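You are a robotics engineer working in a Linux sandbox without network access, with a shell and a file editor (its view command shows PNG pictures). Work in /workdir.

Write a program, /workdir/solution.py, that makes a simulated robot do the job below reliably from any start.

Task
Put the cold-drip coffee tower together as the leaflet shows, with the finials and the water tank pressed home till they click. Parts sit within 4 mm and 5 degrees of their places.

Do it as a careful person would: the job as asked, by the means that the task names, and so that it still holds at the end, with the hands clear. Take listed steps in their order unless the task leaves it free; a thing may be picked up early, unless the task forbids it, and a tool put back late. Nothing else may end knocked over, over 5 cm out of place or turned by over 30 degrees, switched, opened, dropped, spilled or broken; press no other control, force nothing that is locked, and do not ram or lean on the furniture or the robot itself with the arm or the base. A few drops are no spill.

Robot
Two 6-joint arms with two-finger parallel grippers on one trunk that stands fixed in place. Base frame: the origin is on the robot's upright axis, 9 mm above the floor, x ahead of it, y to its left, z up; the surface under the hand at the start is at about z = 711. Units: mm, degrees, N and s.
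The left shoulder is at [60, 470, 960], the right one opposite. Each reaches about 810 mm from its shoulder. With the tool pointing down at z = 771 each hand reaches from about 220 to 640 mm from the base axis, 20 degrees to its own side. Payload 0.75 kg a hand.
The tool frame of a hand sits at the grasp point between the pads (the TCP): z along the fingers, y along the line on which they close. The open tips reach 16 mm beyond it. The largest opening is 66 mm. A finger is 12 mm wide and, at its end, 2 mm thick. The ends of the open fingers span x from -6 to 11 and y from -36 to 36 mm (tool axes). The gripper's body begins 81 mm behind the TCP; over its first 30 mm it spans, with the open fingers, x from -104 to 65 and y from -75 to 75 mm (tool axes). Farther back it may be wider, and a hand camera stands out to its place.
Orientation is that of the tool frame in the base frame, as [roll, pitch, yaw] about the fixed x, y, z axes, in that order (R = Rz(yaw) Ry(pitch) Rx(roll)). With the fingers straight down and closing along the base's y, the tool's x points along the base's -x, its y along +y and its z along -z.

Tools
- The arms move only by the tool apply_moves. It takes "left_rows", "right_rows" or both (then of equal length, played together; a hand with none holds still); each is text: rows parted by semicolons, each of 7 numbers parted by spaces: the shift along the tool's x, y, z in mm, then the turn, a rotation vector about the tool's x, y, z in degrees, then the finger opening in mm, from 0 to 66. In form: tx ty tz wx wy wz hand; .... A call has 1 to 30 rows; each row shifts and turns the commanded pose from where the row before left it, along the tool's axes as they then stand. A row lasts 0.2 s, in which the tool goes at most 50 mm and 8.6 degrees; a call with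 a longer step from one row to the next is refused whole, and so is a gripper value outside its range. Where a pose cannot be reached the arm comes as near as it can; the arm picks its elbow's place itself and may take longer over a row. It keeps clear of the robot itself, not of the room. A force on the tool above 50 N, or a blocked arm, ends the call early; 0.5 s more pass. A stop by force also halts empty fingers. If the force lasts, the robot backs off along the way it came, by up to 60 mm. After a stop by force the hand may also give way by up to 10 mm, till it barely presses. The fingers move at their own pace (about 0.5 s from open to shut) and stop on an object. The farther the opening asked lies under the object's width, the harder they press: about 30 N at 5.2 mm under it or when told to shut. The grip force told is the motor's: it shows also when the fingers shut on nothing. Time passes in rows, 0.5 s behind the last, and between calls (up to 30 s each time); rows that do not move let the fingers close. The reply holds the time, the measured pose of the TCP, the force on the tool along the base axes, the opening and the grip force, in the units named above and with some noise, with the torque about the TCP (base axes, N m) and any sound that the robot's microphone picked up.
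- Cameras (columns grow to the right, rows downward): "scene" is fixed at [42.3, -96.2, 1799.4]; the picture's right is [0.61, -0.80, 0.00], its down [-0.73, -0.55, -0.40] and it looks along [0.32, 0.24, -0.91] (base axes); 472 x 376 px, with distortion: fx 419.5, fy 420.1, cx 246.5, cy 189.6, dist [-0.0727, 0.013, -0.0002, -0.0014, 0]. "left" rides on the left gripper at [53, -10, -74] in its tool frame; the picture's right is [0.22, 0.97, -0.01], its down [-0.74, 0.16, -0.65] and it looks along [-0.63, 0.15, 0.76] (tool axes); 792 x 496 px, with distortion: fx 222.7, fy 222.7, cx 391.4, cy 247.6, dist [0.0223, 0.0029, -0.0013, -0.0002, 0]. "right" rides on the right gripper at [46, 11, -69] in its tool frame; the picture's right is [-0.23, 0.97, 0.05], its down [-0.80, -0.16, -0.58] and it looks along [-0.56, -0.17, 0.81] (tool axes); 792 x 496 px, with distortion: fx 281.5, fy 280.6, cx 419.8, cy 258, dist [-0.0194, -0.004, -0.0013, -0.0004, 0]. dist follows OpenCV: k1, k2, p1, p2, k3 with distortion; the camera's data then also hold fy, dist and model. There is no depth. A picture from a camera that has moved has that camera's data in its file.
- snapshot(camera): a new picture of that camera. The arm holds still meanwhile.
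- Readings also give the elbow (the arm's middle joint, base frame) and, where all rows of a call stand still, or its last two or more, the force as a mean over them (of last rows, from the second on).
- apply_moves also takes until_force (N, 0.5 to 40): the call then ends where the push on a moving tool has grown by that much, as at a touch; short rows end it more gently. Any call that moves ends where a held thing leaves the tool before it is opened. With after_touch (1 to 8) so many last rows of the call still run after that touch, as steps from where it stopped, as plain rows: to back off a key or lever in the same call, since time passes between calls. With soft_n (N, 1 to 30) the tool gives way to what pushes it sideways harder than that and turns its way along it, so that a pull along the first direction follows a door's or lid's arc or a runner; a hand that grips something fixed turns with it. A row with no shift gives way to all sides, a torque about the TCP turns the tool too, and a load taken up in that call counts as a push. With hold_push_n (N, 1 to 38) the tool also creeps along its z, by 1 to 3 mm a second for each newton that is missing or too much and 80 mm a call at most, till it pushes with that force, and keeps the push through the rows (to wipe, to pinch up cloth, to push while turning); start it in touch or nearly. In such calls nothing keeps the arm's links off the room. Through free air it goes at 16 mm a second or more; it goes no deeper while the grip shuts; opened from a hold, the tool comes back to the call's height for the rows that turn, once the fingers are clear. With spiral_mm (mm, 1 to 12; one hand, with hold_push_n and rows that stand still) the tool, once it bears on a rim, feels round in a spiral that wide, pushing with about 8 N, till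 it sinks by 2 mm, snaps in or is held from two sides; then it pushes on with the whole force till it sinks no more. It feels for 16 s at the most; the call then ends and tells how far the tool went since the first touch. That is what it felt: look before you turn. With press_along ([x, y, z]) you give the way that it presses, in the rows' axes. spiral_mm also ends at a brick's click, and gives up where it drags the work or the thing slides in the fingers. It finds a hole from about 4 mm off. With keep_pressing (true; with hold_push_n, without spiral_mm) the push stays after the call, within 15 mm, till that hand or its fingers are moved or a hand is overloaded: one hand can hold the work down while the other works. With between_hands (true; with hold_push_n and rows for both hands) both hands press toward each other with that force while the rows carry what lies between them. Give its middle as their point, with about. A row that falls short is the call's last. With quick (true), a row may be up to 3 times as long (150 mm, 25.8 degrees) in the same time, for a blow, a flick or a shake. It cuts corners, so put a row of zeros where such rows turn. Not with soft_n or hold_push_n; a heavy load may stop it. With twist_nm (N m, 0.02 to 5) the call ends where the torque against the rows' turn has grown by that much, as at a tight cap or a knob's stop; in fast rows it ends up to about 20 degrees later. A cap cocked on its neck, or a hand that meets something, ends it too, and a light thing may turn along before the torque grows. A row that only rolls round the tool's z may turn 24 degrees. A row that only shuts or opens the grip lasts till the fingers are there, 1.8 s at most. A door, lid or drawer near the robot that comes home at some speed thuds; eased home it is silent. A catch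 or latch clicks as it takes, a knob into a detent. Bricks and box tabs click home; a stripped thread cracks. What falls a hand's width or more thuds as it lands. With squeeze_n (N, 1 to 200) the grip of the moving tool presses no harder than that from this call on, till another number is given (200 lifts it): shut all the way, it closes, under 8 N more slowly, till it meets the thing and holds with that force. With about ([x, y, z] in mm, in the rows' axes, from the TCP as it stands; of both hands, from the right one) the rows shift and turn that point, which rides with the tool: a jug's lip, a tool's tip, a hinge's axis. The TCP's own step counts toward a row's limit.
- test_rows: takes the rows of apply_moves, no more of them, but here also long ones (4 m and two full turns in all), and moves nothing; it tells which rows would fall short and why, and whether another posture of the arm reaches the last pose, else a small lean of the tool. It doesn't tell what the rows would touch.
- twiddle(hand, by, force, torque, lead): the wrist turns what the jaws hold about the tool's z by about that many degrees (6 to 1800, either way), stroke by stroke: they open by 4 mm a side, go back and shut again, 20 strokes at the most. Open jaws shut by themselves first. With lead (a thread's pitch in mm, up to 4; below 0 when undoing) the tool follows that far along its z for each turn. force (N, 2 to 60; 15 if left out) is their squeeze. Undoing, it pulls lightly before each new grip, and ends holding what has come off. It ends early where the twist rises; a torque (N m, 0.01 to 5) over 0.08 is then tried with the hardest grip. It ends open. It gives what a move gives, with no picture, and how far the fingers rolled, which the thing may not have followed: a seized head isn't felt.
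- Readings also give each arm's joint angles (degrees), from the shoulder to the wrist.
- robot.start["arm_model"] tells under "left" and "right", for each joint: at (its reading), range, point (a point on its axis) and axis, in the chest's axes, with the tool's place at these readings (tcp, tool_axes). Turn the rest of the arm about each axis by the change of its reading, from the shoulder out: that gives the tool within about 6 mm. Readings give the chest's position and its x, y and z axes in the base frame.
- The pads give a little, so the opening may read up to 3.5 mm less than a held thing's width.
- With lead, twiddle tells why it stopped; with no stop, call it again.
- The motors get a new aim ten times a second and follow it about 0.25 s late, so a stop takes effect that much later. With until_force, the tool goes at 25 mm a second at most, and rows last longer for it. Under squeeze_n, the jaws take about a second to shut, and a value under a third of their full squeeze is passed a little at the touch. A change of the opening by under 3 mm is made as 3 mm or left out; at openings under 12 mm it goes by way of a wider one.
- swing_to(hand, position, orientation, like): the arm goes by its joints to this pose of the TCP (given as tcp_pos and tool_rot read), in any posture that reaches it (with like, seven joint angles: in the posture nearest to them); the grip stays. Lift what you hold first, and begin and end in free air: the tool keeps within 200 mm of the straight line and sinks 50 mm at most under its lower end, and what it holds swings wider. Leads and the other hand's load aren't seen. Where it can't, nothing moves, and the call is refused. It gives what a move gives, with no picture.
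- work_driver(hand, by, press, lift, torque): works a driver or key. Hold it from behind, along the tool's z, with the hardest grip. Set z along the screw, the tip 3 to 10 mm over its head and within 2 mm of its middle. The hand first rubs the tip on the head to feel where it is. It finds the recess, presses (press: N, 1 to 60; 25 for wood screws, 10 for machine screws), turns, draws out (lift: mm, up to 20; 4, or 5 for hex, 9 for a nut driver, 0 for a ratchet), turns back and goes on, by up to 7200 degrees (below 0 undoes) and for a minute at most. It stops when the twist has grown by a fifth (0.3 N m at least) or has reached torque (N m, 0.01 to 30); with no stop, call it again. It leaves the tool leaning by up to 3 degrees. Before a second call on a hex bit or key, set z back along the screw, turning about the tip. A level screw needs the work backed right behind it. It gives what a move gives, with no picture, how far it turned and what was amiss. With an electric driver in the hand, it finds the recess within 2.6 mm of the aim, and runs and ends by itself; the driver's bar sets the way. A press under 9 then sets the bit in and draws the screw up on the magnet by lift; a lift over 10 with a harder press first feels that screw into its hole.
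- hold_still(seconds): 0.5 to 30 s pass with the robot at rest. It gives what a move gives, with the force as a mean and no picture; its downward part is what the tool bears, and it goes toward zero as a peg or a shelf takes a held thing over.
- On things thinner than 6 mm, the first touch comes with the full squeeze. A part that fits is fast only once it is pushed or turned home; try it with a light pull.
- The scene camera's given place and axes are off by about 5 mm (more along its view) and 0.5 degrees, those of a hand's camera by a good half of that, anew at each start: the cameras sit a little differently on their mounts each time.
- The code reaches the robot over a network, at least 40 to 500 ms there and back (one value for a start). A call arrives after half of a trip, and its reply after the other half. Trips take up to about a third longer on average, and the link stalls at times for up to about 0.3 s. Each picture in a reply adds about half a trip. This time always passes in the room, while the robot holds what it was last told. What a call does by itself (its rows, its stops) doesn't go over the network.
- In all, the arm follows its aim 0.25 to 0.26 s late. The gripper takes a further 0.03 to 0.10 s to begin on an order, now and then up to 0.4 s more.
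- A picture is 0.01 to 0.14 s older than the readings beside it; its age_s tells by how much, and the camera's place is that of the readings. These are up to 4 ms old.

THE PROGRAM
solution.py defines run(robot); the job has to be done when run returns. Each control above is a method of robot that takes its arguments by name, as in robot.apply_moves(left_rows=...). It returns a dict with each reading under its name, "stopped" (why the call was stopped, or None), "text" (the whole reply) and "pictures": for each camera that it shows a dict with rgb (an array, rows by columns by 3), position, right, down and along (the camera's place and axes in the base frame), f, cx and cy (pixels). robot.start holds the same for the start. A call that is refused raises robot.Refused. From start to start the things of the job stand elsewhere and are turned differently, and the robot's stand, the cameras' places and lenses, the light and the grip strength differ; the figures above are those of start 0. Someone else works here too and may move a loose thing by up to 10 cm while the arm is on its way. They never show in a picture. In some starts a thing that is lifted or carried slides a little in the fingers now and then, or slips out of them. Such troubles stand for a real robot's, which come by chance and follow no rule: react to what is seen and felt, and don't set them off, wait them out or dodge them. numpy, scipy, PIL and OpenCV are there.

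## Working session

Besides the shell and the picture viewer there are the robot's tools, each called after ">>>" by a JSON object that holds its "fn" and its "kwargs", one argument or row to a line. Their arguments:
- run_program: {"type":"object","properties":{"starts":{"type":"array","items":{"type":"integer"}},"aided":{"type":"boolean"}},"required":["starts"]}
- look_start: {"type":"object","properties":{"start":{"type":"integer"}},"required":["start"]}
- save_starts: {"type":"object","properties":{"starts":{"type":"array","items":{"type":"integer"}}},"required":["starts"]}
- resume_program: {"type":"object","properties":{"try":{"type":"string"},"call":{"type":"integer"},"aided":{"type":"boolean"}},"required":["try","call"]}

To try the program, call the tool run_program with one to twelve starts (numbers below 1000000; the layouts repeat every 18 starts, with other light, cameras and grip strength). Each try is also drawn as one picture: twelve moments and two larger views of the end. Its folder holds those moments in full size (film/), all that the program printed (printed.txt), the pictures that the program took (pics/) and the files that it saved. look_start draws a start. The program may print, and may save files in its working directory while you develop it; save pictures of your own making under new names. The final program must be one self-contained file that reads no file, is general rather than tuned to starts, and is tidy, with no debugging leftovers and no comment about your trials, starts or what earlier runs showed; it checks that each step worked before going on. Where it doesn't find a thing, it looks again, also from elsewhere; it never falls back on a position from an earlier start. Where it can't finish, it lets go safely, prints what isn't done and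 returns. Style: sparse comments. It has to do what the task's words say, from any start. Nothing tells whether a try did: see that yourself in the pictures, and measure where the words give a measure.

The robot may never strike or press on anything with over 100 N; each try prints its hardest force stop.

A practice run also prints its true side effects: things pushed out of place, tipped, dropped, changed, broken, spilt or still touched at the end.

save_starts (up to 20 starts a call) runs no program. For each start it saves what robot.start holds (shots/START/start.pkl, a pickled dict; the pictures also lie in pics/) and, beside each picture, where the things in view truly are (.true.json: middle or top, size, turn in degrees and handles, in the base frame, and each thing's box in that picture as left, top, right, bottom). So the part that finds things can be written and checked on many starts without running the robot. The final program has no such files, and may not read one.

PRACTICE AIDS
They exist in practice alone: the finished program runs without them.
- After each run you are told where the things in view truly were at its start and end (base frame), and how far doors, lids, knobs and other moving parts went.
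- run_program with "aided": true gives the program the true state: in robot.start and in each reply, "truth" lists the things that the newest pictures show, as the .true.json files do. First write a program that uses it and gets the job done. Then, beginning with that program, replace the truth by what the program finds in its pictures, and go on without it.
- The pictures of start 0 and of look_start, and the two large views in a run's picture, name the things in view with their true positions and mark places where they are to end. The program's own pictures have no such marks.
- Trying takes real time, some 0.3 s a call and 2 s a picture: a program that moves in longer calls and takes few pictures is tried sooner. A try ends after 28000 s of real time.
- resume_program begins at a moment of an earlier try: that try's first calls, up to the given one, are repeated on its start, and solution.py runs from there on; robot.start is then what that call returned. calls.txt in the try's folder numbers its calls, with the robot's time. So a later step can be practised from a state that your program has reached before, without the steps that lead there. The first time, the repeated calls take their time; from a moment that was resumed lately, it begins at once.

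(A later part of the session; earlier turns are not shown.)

```bash
cd /workdir && sed -n 935,1250p solution.py
```

```text
COLOURS = {"coaster": (4.99, 0.29, 0.67), "beaker": (4.92, 0.16, 0.23), "long post": (4.15, 0.4, 0.61),
           "short post": (4.65, 0.33, 0.66), "filter shelf": (4.65, 0.23, 0.33), "valve shelf": (5.18, 0.19, 0.48),
           "cup": (4.6, 0.48, 0.76), "sieve": (5.13, 0.05, 0.1), "spreader": (5.35, 0.04, 0.12),
           "valve": (4.48, 0.37, 0.94), "lid": (4.51, 0.27, 0.37), "finial": (4.57, 0.37, 1.04), "tank": (4.95, -0.04, -0.06)}
BASE_COLOUR, ROOM_COLOUR = (4.74, 0.26, 0.37), (4.7, 0.09, 0.18)
USUAL_RESTS = {"long post": [(0, 84.5, 0)], "short post": [(0, 65, 0)], "tank": [(np.pi / 2, 28.5, 2 * np.pi)],
               "leaflet": [(-60 * DEG, 132, 0.8)]}
# What tells one end from the other where a part that lies on its side looks much alike both ways.
ENDS = {kind: SHAPES[kind].section(*heights) for kind, heights in
        {"tank": (-1, 26), "long post": (136, 154), "short post": (90, 111), "cup": (-1, 17)}.items()}
ORDER = (["coaster", "beaker"] + ["long post"] * 3 + ["filter shelf", "cup", "sieve", "spreader"] + ["short post"] * 3
         + ["valve shelf"] + ["finial"] * 3 + ["valve", "tank", "lid"])
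LOW = 40


def grid(xs, ys, step):
    x, y = np.meshgrid(np.arange(*xs, step), np.arange(*ys, step), indexing="ij")
    return np.dstack([x, y, np.zeros(x.shape)])


def evidence(view, shape, scale, rots, places, blur, every=1):
    """Edge support for many poses of a shape, and how much of each the view shows."""
    support, weight = np.zeros((2, len(places)))
    middle = places + rots @ shape.middle * scale
    sharp = view.focal[0] / norm(middle - view.eye)
    slack = shape.extent * sharp[:, None]
    inside = (np.abs(view.project(middle) - view.size / 2) < view.size / 2 + slack).all(1)
    near = np.flatnonzero(inside & (sharp > (0.45 if every > 2 and shape.extent < 150 else 0.33)))
    for i in np.array_split(near, len(near) // 1500 + 1):
        if len(i):
            points, tangents = shape.sketch(rots[i], places[i], view.eye, every)
            points, tangents = np.float32(points * scale + places[i, None]), np.float32(tangents)
            uv = view.project(points)
            seen = (view.shows(points, uv) & view.unclaimed(uv)) * np.minimum(1, sharp[i, None] / 0.9) ** 2
            support[i] = (view.support(uv, view.normals(points, tangents, uv), blur) * seen).mean(1)
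            weight[i] = seen.mean(1)
    return np.array([support, weight])


def calibrate(world, views, rng):
    """Finds the tower's base while the cameras still point degrees off, and learns the arms' errors from it."""
    cells = grid((240, 560), (-280, 330), 7) + world.table * UP
    places = cells.reshape(-1, 3)
    rots = np.broadcast_to(np.eye(3), (len(places), 3, 3))
    maps = []
    for view in views:
        scores = [evidence(view, SHAPES["base"], scale, rots, places, 5, 2) for scale in (0.92, 1.01, 1.1)]
        maps.append(maximum_filter(np.max([s / (w + 0.3) for s, w in scores], 0).reshape(cells.shape[:2]), 7).ravel())
    peak = gaussian_filter(np.square(maps).sum(0).reshape(cells.shape[:2]), 2).argmax()
    views = [views[i] for i in np.argsort([-m[peak] for m in maps])]
    base = world.add("base")
    world.put(base, frame(None, places[peak]), doubt(12, 0.1, 0.03, 5))
    prior, good = (world.mean, world.cov), []
    for view in views:
        world.search([view], [base], world.cov, rng)
        if not good:
            base.anchor = max((base.anchor @ frame(rot_z(a * DEG)) for a in range(0, 120, 3)),
                              key=lambda anchor: hole_support(world, base, anchor, [view]))
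        share, count = world.fit([view], [base])[base]
        if share > 0.4 and count > 100:
            good.append(view)
            world.commit()
        else:
            world.revert()
    base.anchor = max((base.anchor @ frame(rot_z(a * DEG)) for a in range(0, 120, 2)),
                      key=lambda anchor: hole_support(world, base, anchor, good))
    world.mean, world.cov = prior
    world.fit(good, [base])
    return good


def hole_support(world, base, anchor, views):
    pose = nudged(anchor, world.x[base.index])
    points, tangents, _ = joined(base.shape.curves[-3:])
    points, tangents = apply(pose, points * world.scale), tangents @ pose[:3, :3].T
    total = 0
    for view in views:
        world.aim(view)
        uv = view.project(points)
        total += view.support(uv, view.normals(points, tangents, uv), 1.5) @ view.shows(points, uv)
    return total


def tones(rgb):
    """Lightness and two hues, as logarithms."""
    return np.log(rgb.reshape(-1, 3) + 12.0) @ TONES.T / [1.74, 1, 1]


def tone(world, shape, pose, views):
    """The colour that the views show where a shape would be."""
    points = apply(pose, thinned(shape.middle + 0.85 * (shape.cloud - shape.middle), 60) * world.scale)
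    found = [np.zeros((1, 3))]
    for view in views:
        if norm(pose[:3, 3] - view.eye) < 2.5 * view.focal[0]:
            uv = view.project(points)
            found.append(tones(sample(view.rgb, uv)[view.shows(points, uv) & view.unclaimed(uv)]) - world.casts[view.side])
    return np.median(np.vstack(found), 0)


def balance(world, base, views):
    """Learns each camera's brightness and colour cast from its whole pictures and from the base."""
    for side in HANDS:
        own = [view for view in views if view.side == side]
        room = np.median([np.median(tones(view.rgb[::8, ::8]), 0) for view in own], 0) - ROOM_COLOUR
        near = tone(world, base.shape, world.pose(base), own) - BASE_COLOUR
        world.casts[side] = (room + near) / 2 if norm(near - room) < 1 else room


def rate(world, shape, rots, places, views, blur, every=1):
    support, weight = sum((evidence(view, shape, world.scale, rots, places, blur, every) for view in views),
                          np.zeros((2, len(places))))
    return support / (weight + 0.4)


def likeness(world, kind, pose, views):
    def score(shape, colour):
        edges = rate(world, shape, pose[None, :3, :3], pose[None, :3, 3], views, 1.5)[0]
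        if not colour:
            return edges
        off = (tone(world, shape, pose, views) - colour) / [0.2, 0.09, 0.1 + 0.15 * colour[2]]
        return edges * (0.3 + 0.7 * np.exp(-(off @ off) / 12))

    whole, middle = score(world.shape(kind), COLOURS.get(kind)), apply(pose, world.shape(kind).middle)
    if kind in ENDS and abs(pose[2, 2]) < 0.7:
        whole = 0.6 * whole + 0.45 * score(ENDS[kind], ENDS[kind].clear and COLOURS[kind])
    return whole * max(0.5, 0.8 ** sum(name == kind and norm(place - middle) < 30 for name, place in world.doubted))


def relief(world, ceiling):
    """A function for the height of the table beneath points, with whatever lies on it up to a ceiling."""
    points = np.vstack([world.cloud(thing) for thing in world.things])
    points = points[points[:, 2] < world.table + ceiling]
    heights = np.full((400, 800), world.table, np.float32)

    def cells(p):
        return (p[..., 0] / 3).astype(int).clip(0, 399), (p[..., 1] / 3 + 400).astype(int).clip(0, 799)

    np.maximum.at(heights, cells(points), points[:, 2])
    heights = cv2.morphologyEx(heights, cv2.MORPH_CLOSE, np.ones((3, 3), np.uint8))
    return lambda p: heights[cells(p)]


def open_cells(world, views, points, shape):
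    """Those of a grid of points that no known thing fills and round which the views show unclaimed edges."""
    total, weight = np.zeros((2,) + points.shape[:2])
    for view in views:
        uv = view.project(points)
        seen = view.shows(points, uv) * np.minimum(1, view.focal[0] / norm(points - view.eye)) ** 2
        total += sample(view.busy(), uv / 4) * seen
        weight += seen
    busy = gaussian_filter(total / (weight + 0.3), 0.6 * shape.extent / (points[0, 1, 1] - points[0, 0, 1])).ravel()
    points = points.reshape(-1, 3)
    for thing in world.things:
        if not thing.hand:
            busy[thing.shape.distance(unapply(world.pose(thing), points) / world.scale) < 0] = 0
    return points[busy >= min(0.13, busy.max())]


class Resting:
    """Poses of a shape that rests one way, as rows of x, y, heading, rise and two tilts."""

    def __init__(self, world, shape, rest):
        self.world, self.shape = world, shape
        self.lean, self.height, self.period = rest

    def poses(self, rows):
        rots = Rotation.from_euler("xyz", rows[:, [4, 5, 2]]).as_matrix() @ rot_y(self.lean)
        return rots, rows[:, [0, 1, 3]] + (self.height * UP - rots @ self.shape.middle) * self.world.scale + self.world.table * UP

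    def scatter(self, middles):
        turns = max(1, int(self.period * self.shape.extent / 12))
        headings = self.period * (np.arange(turns) / turns - 0.5)
        return np.pad(np.c_[np.tile(middles[:, :2], (turns, 1)), headings.repeat(len(middles))], ((0, 0), (0, 3)))

    def prop(self, rows, ground):
        """Raises the poses that cut into something, and tilts them till they lie lowest."""
        def rise(rows):
            rots, places = self.poses(rows)
            points = thinned(self.shape.cloud, 41) * self.world.scale @ rots.transpose(0, 2, 1) + places[:, None]
            return (ground(points) - points[..., 2]).max(1)

        rises = rise(rows)
        rows = rows[rises >= min(4, rises.max())]
        for step in np.radians([20, 10, 5, 2.5]):
            tilts = np.pad(list(itertools.product((0, -step, step), repeat=2)), ((0, 0), (4, 0)))
            rows = rows + tilts[np.argmin([rise(rows + tilt) + 2 * norm(tilt) for tilt in tilts], 0)]
        rows[:, 3] += rise(rows)
        return rows

    def distinct(self, rows, score, apart, most):
        rows, kept = rows[np.argsort(-score)], []
        while len(rows) and len(kept) < most:
            kept.append(rows[0])
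            rows = rows[norm((rows - rows[0])[:, :3] * [1, 1, max(self.shape.extent / 2, 15)]) > apart]
        return np.array(kept)


def candidates(world, kind, rest, views, region, rng, propped=False):
    """The best poses for a kind of thing that rests a given way in a region: on the table, or on what lies there."""
    shape = world.shape(kind)
    way, ground = Resting(world, shape, rest), relief(world, LOW if propped else 0)
    step, count = 12 if shape.extent > 150 else 8 if way.period else 5, 20 if shape.extent < 20 else 7
    cells = grid(*region, step)
    cells[..., 2] = ground(cells) + way.height * world.scale
    rows = way.scatter(open_cells(world, views, cells, shape))
    if propped:
        rows = np.vstack([way.prop(part, ground) for part in np.array_split(rows, len(rows) // 5000 + 1)])
    rows = rows[np.argsort(-rate(world, shape, *way.poses(rows), views, 5 if way.period else 3, 4))[:1500]]
    rows = way.distinct(rows, rate(world, shape, *way.poses(rows), views, 3), 9, 4 * count)
    freedom = np.r_[1, 1, bool(way.period) / shape.extent, 0.7 * propped, [propped / shape.extent] * 2]
    for blur, scatter in [(3, 2.5)] * (1 + 2 * propped) + [(1.5, 1.2), (1.5, 0.6)]:
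        tries = rows[:, None] + np.vstack([np.zeros(6), rng.normal(size=(23, 6)) * scatter * freedom])
        score = rate(world, shape, *way.poses(tries.reshape(-1, 6)), views, blur).reshape(tries.shape[:2])
        rows = tries[np.arange(len(tries)), score.argmax(1)]
    inside = (rows[:, :2] == rows[:, :2].clip(*np.transpose(region))).all(1)
    return [frame(*pose) for pose in zip(*way.poses(way.distinct(rows, score.max(1) * inside, 12, count)))]


def ways_to_rest(world, kind, any_way):
    """Pairs of a rest and whether something props the thing up; the usual one first."""
    own = world.shape(kind).rests()
    ways = [(rest, False) for rest in dict.fromkeys(USUAL_RESTS.get(kind, []) + own)] + [(rest, True) for rest in own]
    return ways if any_way and kind in SHAPES else ways[:1]


def claim(world, thing, views, bare=0):
    """Marks the pixels that a thing explains; of a broad one, up to a radius of bare, only the edges."""
    pose, shape, points = world.pose(thing), thing.shape, world.cloud(thing)
    for view in views:
        world.aim(view)
        ahead = unapply(view.pose, points)[:, 2] > 20
        if 60 < shape.radius < bare:
            eye = unapply(pose, view.eye) / world.scale
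            edges, tangents, _ = shape.edges(eye)
            strokes = np.stack([edges - 1.3 * tangents, edges + 1.3 * tangents], 1)[~shape.hides(edges, eye)]
            strokes = apply(pose, strokes * world.scale)
            strokes = view.project(strokes)[unapply(view.pose, strokes[:, 0])[:, 2] > 20]
            cv2.polylines(view.claimed, list(strokes.round().astype(np.int32)), False, 1, 5)
        elif ahead.sum() > 2:
            hull = cv2.convexHull(view.project(points[ahead]).round().astype(np.int32))
            cv2.fillConvexPoly(view.claimed, hull, 1)
            cv2.polylines(view.claimed, [hull], True, 1, 4)


def claim_all(world, views, bare):
    for view in views:
        view.claimed[:] = 0
    for thing in world.things:
        claim(world, thing, views, bare)


def identify(world, kinds, views, region, rng, least, any_way=False):
    """Yields (kind, pose) for as many of these kinds as it finds, the likeliest first. The caller claims each."""
    kinds, pool = list(kinds), []
    claim_all(world, views, 150 * any_way)
    for kind in dict.fromkeys(kinds):
        for rest, propped in ways_to_rest(world, kind, any_way):
            pool += [(likeness(world, kind, pose, views) - 0.06 * propped, kind, pose)
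                     for pose in candidates(world, kind, rest, views, region, rng, propped)]
    while pool:
        pool.sort(key=lambda entry: entry[0])
        score, kind, pose = pool.pop()
        if kind in kinds and score > least and not overlaps(world, kind, pose):
            now = likeness(world, kind, pose, views)
            if now < score - 0.02:
                pool.append((now, kind, pose))
            else:
                kinds.remove(kind)
                yield kind, pose


def rivals(world, thing, views, rng):
    """The other poses in which a thing may lie at about its place."""
    region = world.cloud(thing).mean(0)[:2, None] + np.array([-1, 1]) * (10 + thing.shape.extent / 2)
    world.things.remove(thing)
    claim_all(world, views, np.inf)
    poses = [pose for rest, propped in ways_to_rest(world, thing.kind, True)
             for pose in candidates(world, thing.kind, rest, views, region, rng, propped)[:5 if rest[2] else 2]
             if not overlaps(world, thing.kind, pose)]
    world.things.append(thing)
    return poses


def overlaps(world, kind, pose):
    """Whether a thing in this pose would cut into another or lie behind the leaflet."""
    points = apply(pose, thinned(world.shape(kind).cloud, 80) * world.scale)
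    for thing in world.things:
        local = unapply(world.pose(thing), points) / world.scale
        free = np.maximum(thing.shape.outside(local), local[:, 2]) if thing.kind == "leaflet" else thing.shape.distance(local)
        if np.mean(free < -3) > 0.12:
            return True
    return False


def lies_flat(world, thing, pose):
    lean, height = arccos(pose[2, 2]), (pose[2, 3] - world.table) / world.scale + pose[2, :3] @ thing.shape.middle
    return any(abs(lean - rest[0]) < 2.5 * DEG and abs(height - rest[1]) < 1.5 for rest in thing.shape.rests())


def resting_doubt(world, thing, pose):
    if not lies_flat(world, thing, pose) or thing.kind == "valve":
        return doubt(3, 1.5, 2.5, 4)
    return doubt(3, 0.3, 0.3, 3) if pose[2, 2] > 0.99 else doubt(3, 0.5, 1, 4)


def settle(world, thing, pose):
    """Notes a thing as resting at about this pose."""
    world.put(thing, pose, resting_doubt(world, thing, pose))
    thing.lean = arccos(pose[2, 2])


# ---------------------------------------------------------------- planning

HOME = np.radians([0, -35, 115, 0, 85, 0])
LIMITS = np.radians([[-120, -100, 24, -170, -100, -170], [120, 66, 172, 170, 121, 170]])
# Where the fingers can take each turned part, the usual way first: (height, radius, how far beyond the TCP).
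```

```bash
cd /workdir && sed -n 1250,1680p solution.py
```

```text
# Where the fingers can take each turned part, the usual way first: (height, radius, how far beyond the TCP).
GRIPS = {"coaster": [(9.3, 30, 12), (6, 30, 10)], "beaker": [(58, 28, 9), (35, 28, 11), (12, 28, 11)],
         "long post": [(105, 10, 10), (113, 10, 12), (85, 10, 11), (55, 10, 11), (24, 10, 12), (141, 4, 12)],
         "cup": [(54, 27, 9), (28, 27, 11)], "sieve": [(36.5, 6.5, 11), (18, 3, 11)], "spreader": [(10, 30, 11), (6, 30, 12)],
         "short post": [(73, 10, 10), (80, 10, 12), (55, 10, 11), (32, 10, 11), (9, 10, 12), (100, 4, 12)],
         "finial": [(9, 9, 11)], "valve": [(39, 16.8, 9), (33, 16.8, 12)],
         "tank": [(61, 28.5, 2), (74, 28.5, 9), (40, 28.5, 9)], "lid": [(21, 8, 11), (7.5, 30, 11), (7.5, 30, 5)]}
# Rims to pinch where a part is too wide to come free of the open fingers: (point, thickness, pad).
RIMS = {"spreader": [([0, -28.9, 13.8], 2.5, 13)]}
# The favourite angle between the fingers and a part's axis, where that isn't 20 degrees.
LEANS = {"coaster": 10, "long post": 30, "sieve": 10, "spreader": 10, "short post": 30, "tank": 60}
# Tilts from which these parts drop back on their foot when they are let go on the table.
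TILTS = {"sieve": (20, 35), "lid": (25, 45, 60, 73)}
ROLLERS = ("long post", "short post", "finial")
SHELF_PAD, WALL_GAP = 12.0, 40.0
SIGHT_LINES = np.array([(0, -14, 0), (0, -7, 0), (0, 0, 0), (0, 7, 0), (0, 14, 0), (-20, 0, -15), (-40, 0, -20)])
WORST, DETOUR, LONGEST_PUSH = 30.0, 5.0, 90

Grasp = namedtuple("Grasp", "side pose width pad usual")
Station = namedtuple("Station", "pose grip above slide opening q cost")
Option = namedtuple("Option", "cost grasp stations")
Stroke = namedtuple("Stroke", "side start above q end shift")


class Trouble(Exception):
    pass


def other(side):
    return HANDS[side == "left"]


def holds(thing, scale):
    """Ways to hold a part: (awkwardness, the tool's axes, the point between the pads, width, pad, whether it's usual)."""
    if thing.kind not in GRIPS:
        outer, bore = POST_CIRCLE / 2 + thing.shape.rounding, thing.shape.bore
        places, leans, favourite = [([0, -(outer + bore) / 2, 6.5], outer - bore, SHELF_PAD)], range(-30, 31, 10), 0
    else:
        places = [(UP * height, 2 * radius, pad) for height, radius, pad in GRIPS[thing.kind]] + RIMS.get(thing.kind, [])
        places.sort(key=lambda place: place[1] * scale > WIDEST - 3)
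        leans, favourite = range(0, 171, 10), LEANS.get(thing.kind, 20)
    for (i, place), lean, roll in itertools.product(enumerate(places), leans, (0, np.pi)):
        cost = ((abs(lean) - favourite) / 25) ** 2 + bool(roll and lean) * (0.5 + abs(lean) / 40)
        yield min(cost, 6 + cost / 6) + 3 * bool(i), tool_rot(np.pi * (lean < 0), abs(lean) * DEG, roll), *place, not i
    for roll in (-np.pi / 2, np.pi / 2) * (thing.kind == "finial"):
        yield 12, tool_rot(0, np.pi / 2, roll), thing.shape.middle, thing.shape.height, 12, False


def hand_gaps(tool, opening, points):
    """How near points come to the fingers, and to the rest of the hand."""
    gaps = [solid.distance(unapply(pose, points)).min() for solid, pose in hand_solids(tool, opening)]
    return min(gaps[:-len(PALM)]), min(gaps[-len(PALM):])


def grasps(thing, side, scale):
    """Tool poses in the part's frame; each stands for all its turns about the part's axis."""
    for cost, rot, at, width, pad, usual in holds(thing, scale):
        pose = frame(rot, np.multiply(at, scale) - pad * rot[:, 2])
        fingers, palm = hand_gaps(pose, width * scale + 6, thing.shape.cloud * scale)
        if palm > 8 and (fingers > 0 or thing.kind not in GRIPS):
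            failures = sum(old.side == side and norm(gap(old.pose, pose) * [1, 1, 1, 57, 57, 57]) < 15 for old in thing.failed)
            yield Option(cost + 2 * failures, Grasp(side, pose, width * scale, pad, usual), ())


def spins(thing):
    return [frame(rot_z(a * DEG)) for a in range(0, 360, 15 if thing.kind in GRIPS else 120)]


def skews(thing, grasp, pose):
    """Tool poses in a part's frame from which the closing fingers turn it into a grasp, with the angles."""
    middle = frame(None, apply(grasp.pose, grasp.pad * UP))
    turns = thing.kind in ROLLERS and abs(pose[2, 2]) < 0.4 and abs(grasp.pose[2, 1]) < 0.5
    return [(middle @ frame(rot_x(angle * DEG)) @ inverse(middle) @ grasp.pose, abs(angle))
            for angle in (-18, 18, -36, 36) if turns]


def landing(world, thing, pose):
    """Where a part comes to rest that is let go on the table in this pose."""
    if lies_flat(world, thing, pose):
        return pose
    slip = unit(pose[:3, 2] * [1, 1, 0]) * (1 - pose[2, 2]) * thing.shape.radius * 0.9
    return frame(None, np.r_[(pose[:3, 3] - slip)[:2], world.table])


def span(width):
    return min(WIDEST, width + 12)


def strain(q):
    """How awkward a posture is for fine work."""
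    room = np.minimum(q - LIMITS[0], LIMITS[1] - q) / DEG
    if room.min() < 0 or abs(q[4]) < 10 * DEG:
        return np.inf
    return (np.exp(-room / 9).sum() * 3 + 6 * np.exp(-(abs(q[4]) / DEG - 10) / 7)
            + 0.25 * q[3] ** 2 + 0.06 * q[5] ** 2)


class Room:
    """What one arm and its load have to keep clear of."""

    def __init__(self, world, side, without=(), other_arm=()):
        self.world, self.side = world, side
        clouds = [world.cloud(thing) for thing in world.things if thing not in without and thing.hand != side]
        far = other(side)
        for q in other_arm:
            clouds += [apply(pose, solid.cloud) for solid, pose in
                       hand_solids(world.tool(far, q), world.arms[far].width) + link_solids(far, q)]
        self.clouds = clouds = clouds + world.shunned
        self.middles = np.array([cloud.mean(0) for cloud in clouds])
        self.extents = np.array([norm(cloud - cloud.mean(0)).max() for cloud in clouds])
        # The table's top, and the wall behind the leaflet.
        self.bounds = np.r_[UP, -world.table][None]
        for leaflet in world.all("leaflet"):
            front = unit(world.pose(leaflet)[:3, 2] * [1, 1, 0])
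            self.bounds = np.vstack([self.bounds, np.r_[front, WALL_GAP - (world.cloud(leaflet) @ front).min()]])

    def distance(self, solid, pose, scale=1.0):
        middle, extent = apply(pose, solid.middle * scale), solid.extent * scale + 45
        own = apply(pose, solid.cloud * scale)
        least = min((own @ self.bounds[:, :3].T + self.bounds[:, 3]).min(), 45)
        if middle[0] - extent < PLATE_EDGE:
            least = min(least, PLATE.distance(own).min())
        for i in np.flatnonzero(norm(self.middles - middle) < self.extents + extent):
            points = self.clouds[i][norm(self.clouds[i] - middle) < extent]
            if len(points):
                least = min(least, solid.distance(unapply(pose, points) / scale).min() * scale)
        return least

    def off_body(self, q, opening):
        tool = chain(self.side, q)[0]
        if PLATE.distance(tool[:3, 3]) > 280:
            return np.inf
        hand = np.vstack([apply(pose, solid.cloud) for solid, pose in hand_solids(tool, opening)])
        return min(solid.distance(hand).min() for solid in BODY) - PLATE_MARGIN

    def clearances(self, q, opening):
        """Free space round the fingers, and round the rest of the arm."""
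        solids = hand_solids(self.world.tool(self.side, q), opening) + link_solids(self.side, q)[1:]
        found = [(solid is FINGER[0], self.distance(solid, pose)) for solid, pose in solids]
        return min(d for tip, d in found if tip), min(self.off_body(q, opening), *(d for tip, d in found if not tip))

    def clearance(self, q, opening, load=None):
        least = min(self.clearances(q, opening))
        if load:
            shape, local = load
            least = min(least, self.distance(shape, self.world.tool(self.side, q) @ local, self.world.scale))
        return least

    def slide(self, thing, grasp, tool, q):
        """The level shift by which the hand goes in and out round a part that nearly fills it or lies by the plate."""
        back = unit(np.cross(tool[:3, 1], UP))
        back *= np.sign(back[0] if tool[0, 3] < PLATE_EDGE + 110 else back @ (SHOULDER[self.side] - tool[:3, 3]))
        for far in [16 * (grasp.width > WIDEST - 7)] + [30, 45, 60] * (thing.kind in GRIPS):
            column = (self.world.joints(self.side, shifted(tool, far * back + rise * UP), q) for rise in range(0, 120, 20))
            if tool[0, 3] > PLATE_EDGE + 170 or all(self.off_body(at, span(grasp.width)) > 4 for at in column):
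                return far * back
        return None

    def way_out(self, tool, q, opening, load, part, bound, leeway=0.0):
        """The cost of rising from a part into free air, straight up or else backward, and where that ends."""
        for slant in (0, 0.8):
            for rise in range(35, 180, 20):
                above = shifted(tool, rise * (UP - slant * unit(tool[:3, 2] * [1, 1, 0])))
                high = self.world.joints(self.side, above, q)
                cost = strain(high) / 2 + 5 * slant
                if cost >= bound or min(self.clearances(high, opening)) + leeway < 4:
                    break
                if min(hand_gaps(above, opening, part)) > 8 and self.clearance(high, opening, load) > 24:
                    return cost, above
        return np.inf, None

    def station(self, thing, grasp, pose, bound, sunk, taking):
        """The best way for the hand to stand at a part in this pose, and where above that it is free."""
        world, side, best, options = self.world, self.side, None, []
        leeway = 2.0 if thing.hand == side else 0.0
        part, load = apply(pose, thing.shape.cloud * world.scale), (thing.shape, inverse(grasp.pose))
        overhang = PLATE_EDGE + 30 - part[:, 0].min()
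        for spin, (grip, skew) in itertools.product(spins(thing), [(grasp.pose, 0)] + skews(thing, grasp, pose) * taking):
            tool = pose @ spin @ grip
            if abs(tool[2, 1]) < 0.55 and tool[2, 2] < 0.4:
                q = world.joints(side, tool, HOME / 2)
                options.append((strain(q) + 8 * tool[2, 1] ** 2 + skew / 4, len(options), tool, q, grip, grasp.width + skew / 3))
        for cost, _, tool, q, grip, girth in sorted(options):
            if cost >= bound:
                break
            for opening in (span(girth), span(girth - 6)):
                fingers, rest = self.clearances(q, opening)
                if not -3 < fingers < 1.5:
                    break
                cost += 1.5
            slide = self.slide(thing, grasp, tool, q) if fingers + leeway >= 0.5 and rest + leeway >= 4 else None
            if slide is None:
                continue
            if slide.any() and min(self.clearances(world.joints(side, shifted(tool, slide), q), opening)) < -leeway:
                continue
            cost += 3 * np.exp(-max(fingers, 0) / 3) + 6 * np.exp(-(rest - 4) / 6) + max(0, norm(slide) - 16) / 15
            start = shifted(tool, [max(overhang, slide[0], 0), 0, sunk])
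            extra, above = self.way_out(start, q, opening, load, part, bound - cost, leeway)
            if cost + extra < bound:
                bound = cost + extra
                best = Station(tool, grip, above, slide, opening, q, bound)
        return best

    def route(self, start, goal, opening, load, barred, rng):
        """Postures to swing through, with as wide a margin as there is room for."""
        world, side, stops = self.world, self.side, []
        for share in (0, 1, 0.3, 0.65):
            q = start + share * (goal - start)
            tool = world.tool(side, q)
            for rise, back in ((60, 0), (130, 0), (130, 50), (230, 0), (220, 100), (40, 110), (130, 200)):
                stops.append(world.joints(side, shifted(tool, rise * UP - back * rot_z(q[0])[:, 0]), q))
            stops += [np.r_[q[0], HOME[1:]], np.r_[q[0], HOME[1:3], q[3:]], np.r_[q[0], np.radians([-35, 95, 0, 70, 0])]]
        for margin in (35, 24, 14):
            stops = [q for q in stops if (q > LIMITS[0]).all() and (q < LIMITS[1]).all()]
            way = self.shortest([start, goal] + stops, opening, load, barred, margin)
            if way:
                return way
            stops += [q + 0.25 * rng.normal(size=6) for q in stops[:20]]
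        raise Trouble("the %s arm has no free way" % side)

    def shortest(self, nodes, opening, load, barred, margin):
        """The shortest way from the first posture to the second by way of the others, or None. A load is kept low."""
        free = [min(margin, self.clearance(q, opening, load) - 5) for q in nodes[:2]] + [margin] * len(nodes)
        blocked = [any(np.allclose(q, bad, atol=0.03) for bad in barred) for q in nodes]
        heights = np.array([chain(self.side, q)[0][2, 3] for q in nodes])
        tolls = 0.5 + bool(load) * ((heights - heights[:2].max()).clip(0) / 50 + (heights - heights[:2].min()).clip(0) / 400)

        def clear(a, b):
            path = np.linspace(nodes[a], nodes[b], int(np.abs(nodes[b] - nodes[a]) @ [20, 20, 15, 8, 8, 4]) + 3)
            track = np.array([chain(self.side, q)[0][:3, 3] for q in path])
            needed = np.minimum(free[a] + 0.1 * norm(track - track[0]), free[b] + 0.1 * norm(track - track[-1]))
            return (track[:, 2].min() > track[[0, -1], 2].min() - 40
                    and all(self.clearance(q, opening, load) >= min(least, margin) for q, least in zip(path, needed)))

        queue, reached = [(0.0, 0.0, [0])], set()
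        while queue:
            _, length, way = heapq.heappop(queue)
            if way[-1] in reached or (len(way) > 1 and not clear(*way[-2:])):
                continue
            if way[-1] == 1:
                return [nodes[i] for i in way[1:]]
            reached.add(way[-1])
            for i, q in enumerate(nodes):
                if not blocked[i] or (i == 1 and len(way) > 1):
                    further = length + tolls[i] + np.abs(q - nodes[way[-1]]).max()
                    heapq.heappush(queue, (further + np.abs(nodes[1] - q).max(), further, way + [i]))
        return None


class Planner:
    """Chooses hand, grasp and stations for taking one part to a pose, by way of the table if need be."""

    def __init__(self, world, thing, mat, without=None):
        self.world, self.thing, self.mat = world, thing, mat
        self.rooms = {side: Room(world, side, [thing, without]) for side in HANDS}
        self.bare = [option for side in HANDS for option in grasps(thing, side, world.scale)]

    def best(self, options, pose, sunk=0.0, bound=WORST):
        """The cheapest of the options once it also has to stand at this pose, or None."""
        found = None
        for cost, grasp, stations in sorted(options, key=lambda option: option.cost):
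            taking = not (stations or self.thing.hand)
            station = cost < bound and self.rooms[grasp.side].station(self.thing, grasp, pose, bound - cost, sunk, taking)
            if station:
                bound = cost + station.cost
                found = Option(bound, grasp, stations + (station,))
        return found

    def every(self, pose, sunk=0.0):
        """The options that can stand at this pose; unusual ones only if there are few others."""
        found = []
        for usual in (True, False):
            if len(found) < 6:
                found += filter(None, (self.best([option], pose, sunk) for option in self.bare if option.grasp.usual == usual))
        return found

    def effort(self):
        option = self.best(self.bare, self.world.pose(self.thing))
        return option.cost if option else 2 * WORST

    def starts(self):
        thing = self.thing
        if thing.hand:
            return [Option(0.0, thing.grasp._replace(pose=inverse(self.world.local(thing))), ())]
        return self.every(self.world.pose(thing))

    def spots(self, mat):
        """Poses in which the part could wait on the table."""
        world, shape, scale = self.world, self.thing.shape, self.world.scale
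        taken = np.vstack([world.cloud(thing) for thing in world.things if thing is not self.thing])
        free = cKDTree(taken[:, :2]).query(mat[:, :2])[0] - shape.extent * scale
        reach = np.array([norm((mat - SHOULDER[side])[:, :2]) for side in HANDS])
        places = []
        for awkward in [reach.max(0)] * 5 + list(np.abs(reach - 450)):
            score = awkward - 2 * np.minimum(free, 60) + 1e4 * (free < 6)
            places.append(mat[np.argmin(score + sum(1e3 * (norm(mat - place) < 70) for place in places))])
        now = self.thing.lean
        ways = [(lean, period) for lean, _, period in shape.rests()
                if (shape.stands if not lean else 85 * DEG < lean < max(now, np.pi / 2) + 0.1 or abs(lean - now) < 0.1)]
        ways += [(tilt * DEG, 2 * np.pi) for tilt in TILTS.get(self.thing.kind, ()) if now > 0.5]
        for (lean, period), place in itertools.product(sorted(ways), places * bool(free.max() >= 6)):
            for angle in np.arange(0, period + 1e-6 * (not period), 45 * DEG):
                rot = rot_z(angle) @ rot_y(lean)
                yield frame(rot, np.r_[(place - rot @ shape.middle * scale)[:2], world.table + shape.depth(lean) * scale])

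    def park(self):
        """The option for setting the part down well away from the tower, and the spot."""
        away = norm((self.mat - self.world.pose(self.world.all("base")[0])[:3, 3])[:, :2]) > 200 + self.thing.shape.extent
        starts = self.starts()
        found = [(self.best(starts, spot), spot) for spot in self.spots(self.mat[away])]
        found = [(option, spot) for option, spot in found if option]
        if not found:
            raise Trouble("there is no room to put the %s down" % self.thing.kind)
        return min(found, key=lambda entry: entry[0].cost - 10 * entry[1][2, 2])

    def plan(self, goal, sunk, rng):
        """The option to carry out next, and the spot on the table where it ends, unless it ends at the goal."""
        starts = self.starts()
        chosen, via = self.best(starts, goal, sunk), None
        bound = chosen.cost - DETOUR if chosen else 2 * WORST
        if bound > DETOUR:
            ends, spots = self.every(goal, sunk), list(self.spots(self.mat))
            least = min([option.cost for option in ends] + [bound])
            for spot in spots:
                first = self.best(starts, spot, 0, bound - least)
                second = first and self.best(ends, landing(self.world, self.thing, spot), 0, bound - first.cost)
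                if second:
                    chosen, via, bound = first, spot, first.cost + second.cost
            for spot in sorted(spots, key=lambda spot: 0.1 * rng.random() - spot[2, 2]):
                if ends and not chosen:
                    chosen, via = self.best(starts, spot), spot
        if not chosen:
            raise Trouble("no hand can bring the %s to its place" % self.thing.kind)
        return chosen, via

    def pusher(self, point, way):
        """The best way for shut fingers to come down behind a point and push on: (free length, side, pose, above, posture)."""
        world, options, best = self.world, [], (0,)
        for side, heading, tilt, roll in itertools.product(HANDS, range(0, 360, 30), (5, 25, 42, 56), range(0, 360, 90)):
            rot = tool_rot(heading * DEG, tilt * DEG, roll * DEG)
            tool = frame(rot, point - 16 * rot[:, 2])
            options.append((strain(world.joints(side, tool, HOME / 2)) + tilt / 20, len(options), side, tool))
        rooms = {side: Room(world, side) for side in HANDS}
        for (cost, _, side, tool), back in itertools.product(sorted(options), (12, 28)):
            if cost > WORST or best[0] == LONGEST_PUSH:
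                break
            start, q = shifted(tool, -back * way), world.joints(side, tool, HOME / 2)

            def free(room, by):
                return np.greater(room.clearances(world.joints(side, shifted(start, by), q), 0), (0.5, 4)).all()

            if free(rooms[side], 0) and free(rooms[side], 20 * UP):
                lengths = range(0, LONGEST_PUSH + 1, 15)
                far = max(itertools.takewhile(lambda far: free(self.rooms[side], (far + back - 6) * way), lengths), default=0)
                above = rooms[side].way_out(start, q, 0, None, point[None], WORST)[1] if far > best[0] else None
                if above is not None:
                    best = far, side, start, above, q
        return best

    def stroke(self):
        """The straight push that leaves the part easiest to take, or None."""
        world, shape = self.world, self.thing.shape
        pose, cloud, others = world.pose(self.thing), world.cloud(self.thing), np.vstack(self.rooms["left"].clouds)
        middle, foot, best, bound = cloud.mean(0), cloud[:, 2].min(), None, WORST
        for angle in bearing(pose[:3, 2]) + np.radians(np.arange(0, 360, 30)):
            way, along = rot_z(angle)[:, 0], (cloud - middle) @ rot_z(angle)
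            gaps = [shape.distance(unapply(shifted(pose, far * way), others) / world.scale).min()
                    for far in range(0, LONGEST_PUSH + 1, 5)]
            room = 5 * len(list(itertools.takewhile(lambda free: free > min(gaps[0], 4) - 1.5, gaps[1:])))
            rear = along[np.argmin(along[:, 0] + 3 * np.abs(along[:, 1]))]
            point = np.r_[(middle + rear[0] * way)[:2], np.clip(middle[2] + rear[2] - 8, foot + 4.5, foot + 20)]
            reach, *pusher = self.pusher(point, way) if room >= 30 else (0,)
            for far in range(30, min(room, reach) + 1, 15):
                after = self.best(self.bare, shifted(pose, far * way), 0, bound - far / 30)
                if after:
                    bound, best = after.cost + far / 30, Stroke(*pusher, point + (far - 6) * way, far * way)
        return best


def viewpoint(world, side, target, other_arm, steep, load):
    """A posture from which this hand's camera has a near, free and fresh view of a point, or None."""
    room, far, options = Room(world, side, other_arm=other_arm), other(side), []
    poses = {thing: world.pose(thing) for thing in world.things if not thing.hand}
    solids = hand_solids(world.tool(far, other_arm[-1]), world.arms[far].width) + [(PLATE, np.eye(4))]
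    for distance, height, swerve in itertools.product((190, 240, 300, 380), (20, 32, 45, 60), range(-160, 161, 20)):
        heading = bearing(target - SHOULDER[side]) + swerve * DEG
        ray = rot_z(heading) @ rot_y(height * DEG)[:, 0]
        eye, rot = target - distance * ray, tool_rot(heading, (72 - height) * DEG)
        q = world.joints(side, frame(rot, eye - rot @ world.mount(side)[:3, 3]), HOME)
        if (q > LIMITS[0] + 0.05).all() and (q < LIMITS[1] - 0.05).all() and abs(q[4]) > 8 * DEG:
            points = target - 25 * ray + SIGHT_LINES @ rot_z(heading).T
            hidden = world.hidden(points, eye, poses)
            for solid, pose in solids:
                hidden |= solid.depth(unapply(pose, eye), unit(points - eye) @ pose[:3, :3], 5) < distance
            stale = norm(eye - (world.tool(side) @ world.mount(side))[:3, 3]) < 50
            cost = distance / 100 + abs(height - steep) / 25 + abs(swerve) / 80 + 5 * hidden.mean() + 2 * stale
            options.append((cost, len(options), q))
    return next((q for _, _, q in sorted(options) if room.clearance(q, WIDEST, load) > 40), None)


# ---------------------------------------------------------------- looking and moving

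# Hand poses that together see the whole mat, for the right arm: (bearing, distance, tilt, roll, swerve).
SURVEY = [(0, 280, -15, 0, 0), (-20, 220, -15, -50, 0), (-20, 340, -15, -80, 0), (-20, 460, -15, -80, 0),
          (0, 460, -15, -80, 0), (15, 470, 0, 0, 0), (50, 460, 15, -40, 0), (40, 220, 15, -40, 0), (50, 280, 15, -40, 0),
          (60, 400, -15, 40, 0), (62, 400, 35, 20, -25), (44, 410, 35, 60, 25)]

# Stages of a search: how far off to look, how far off to expect the thing, how far inside the mat, least likeness.
SEARCHES = [(1, 150, (20, 40), 0.26), (190, 300, (20, 40), 0.22)] + [(190, 300, (20, 40), 0.18)] * 2
SWEEPS = [(1500, 1500, (20, 40), 0.16)] * 3 + [(1500, 1500, (0, 0), 0.1)] * 3

# How much of a part's outline usually matches edges, where that isn't 0.6; and the share of it that counts as seen.
USUAL_MATCH = {"coaster": 0.5, "beaker": 0.38, "cup": 0.4, "finial": 0.42, "valve": 0.45, "tank": 0.27}
LEAST_MATCH = 0.5


class Lost(Exception):
    """Raised with a thing that is not where it should be."""


def spread_over(world):
    """Places on the table between the things that lie on it."""
    cells = grid((215, 800), (-800, 800), 15).reshape(-1, 3)
    middles = [world.middle(thing)[:2] for thing in world.things]
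    return cells[Delaunay(middles).find_simplex(cells[:, :2]) >= 0]


class Rig:
    """The two arms with their cameras, and what they know of the table."""

    def __init__(self, robot):
```

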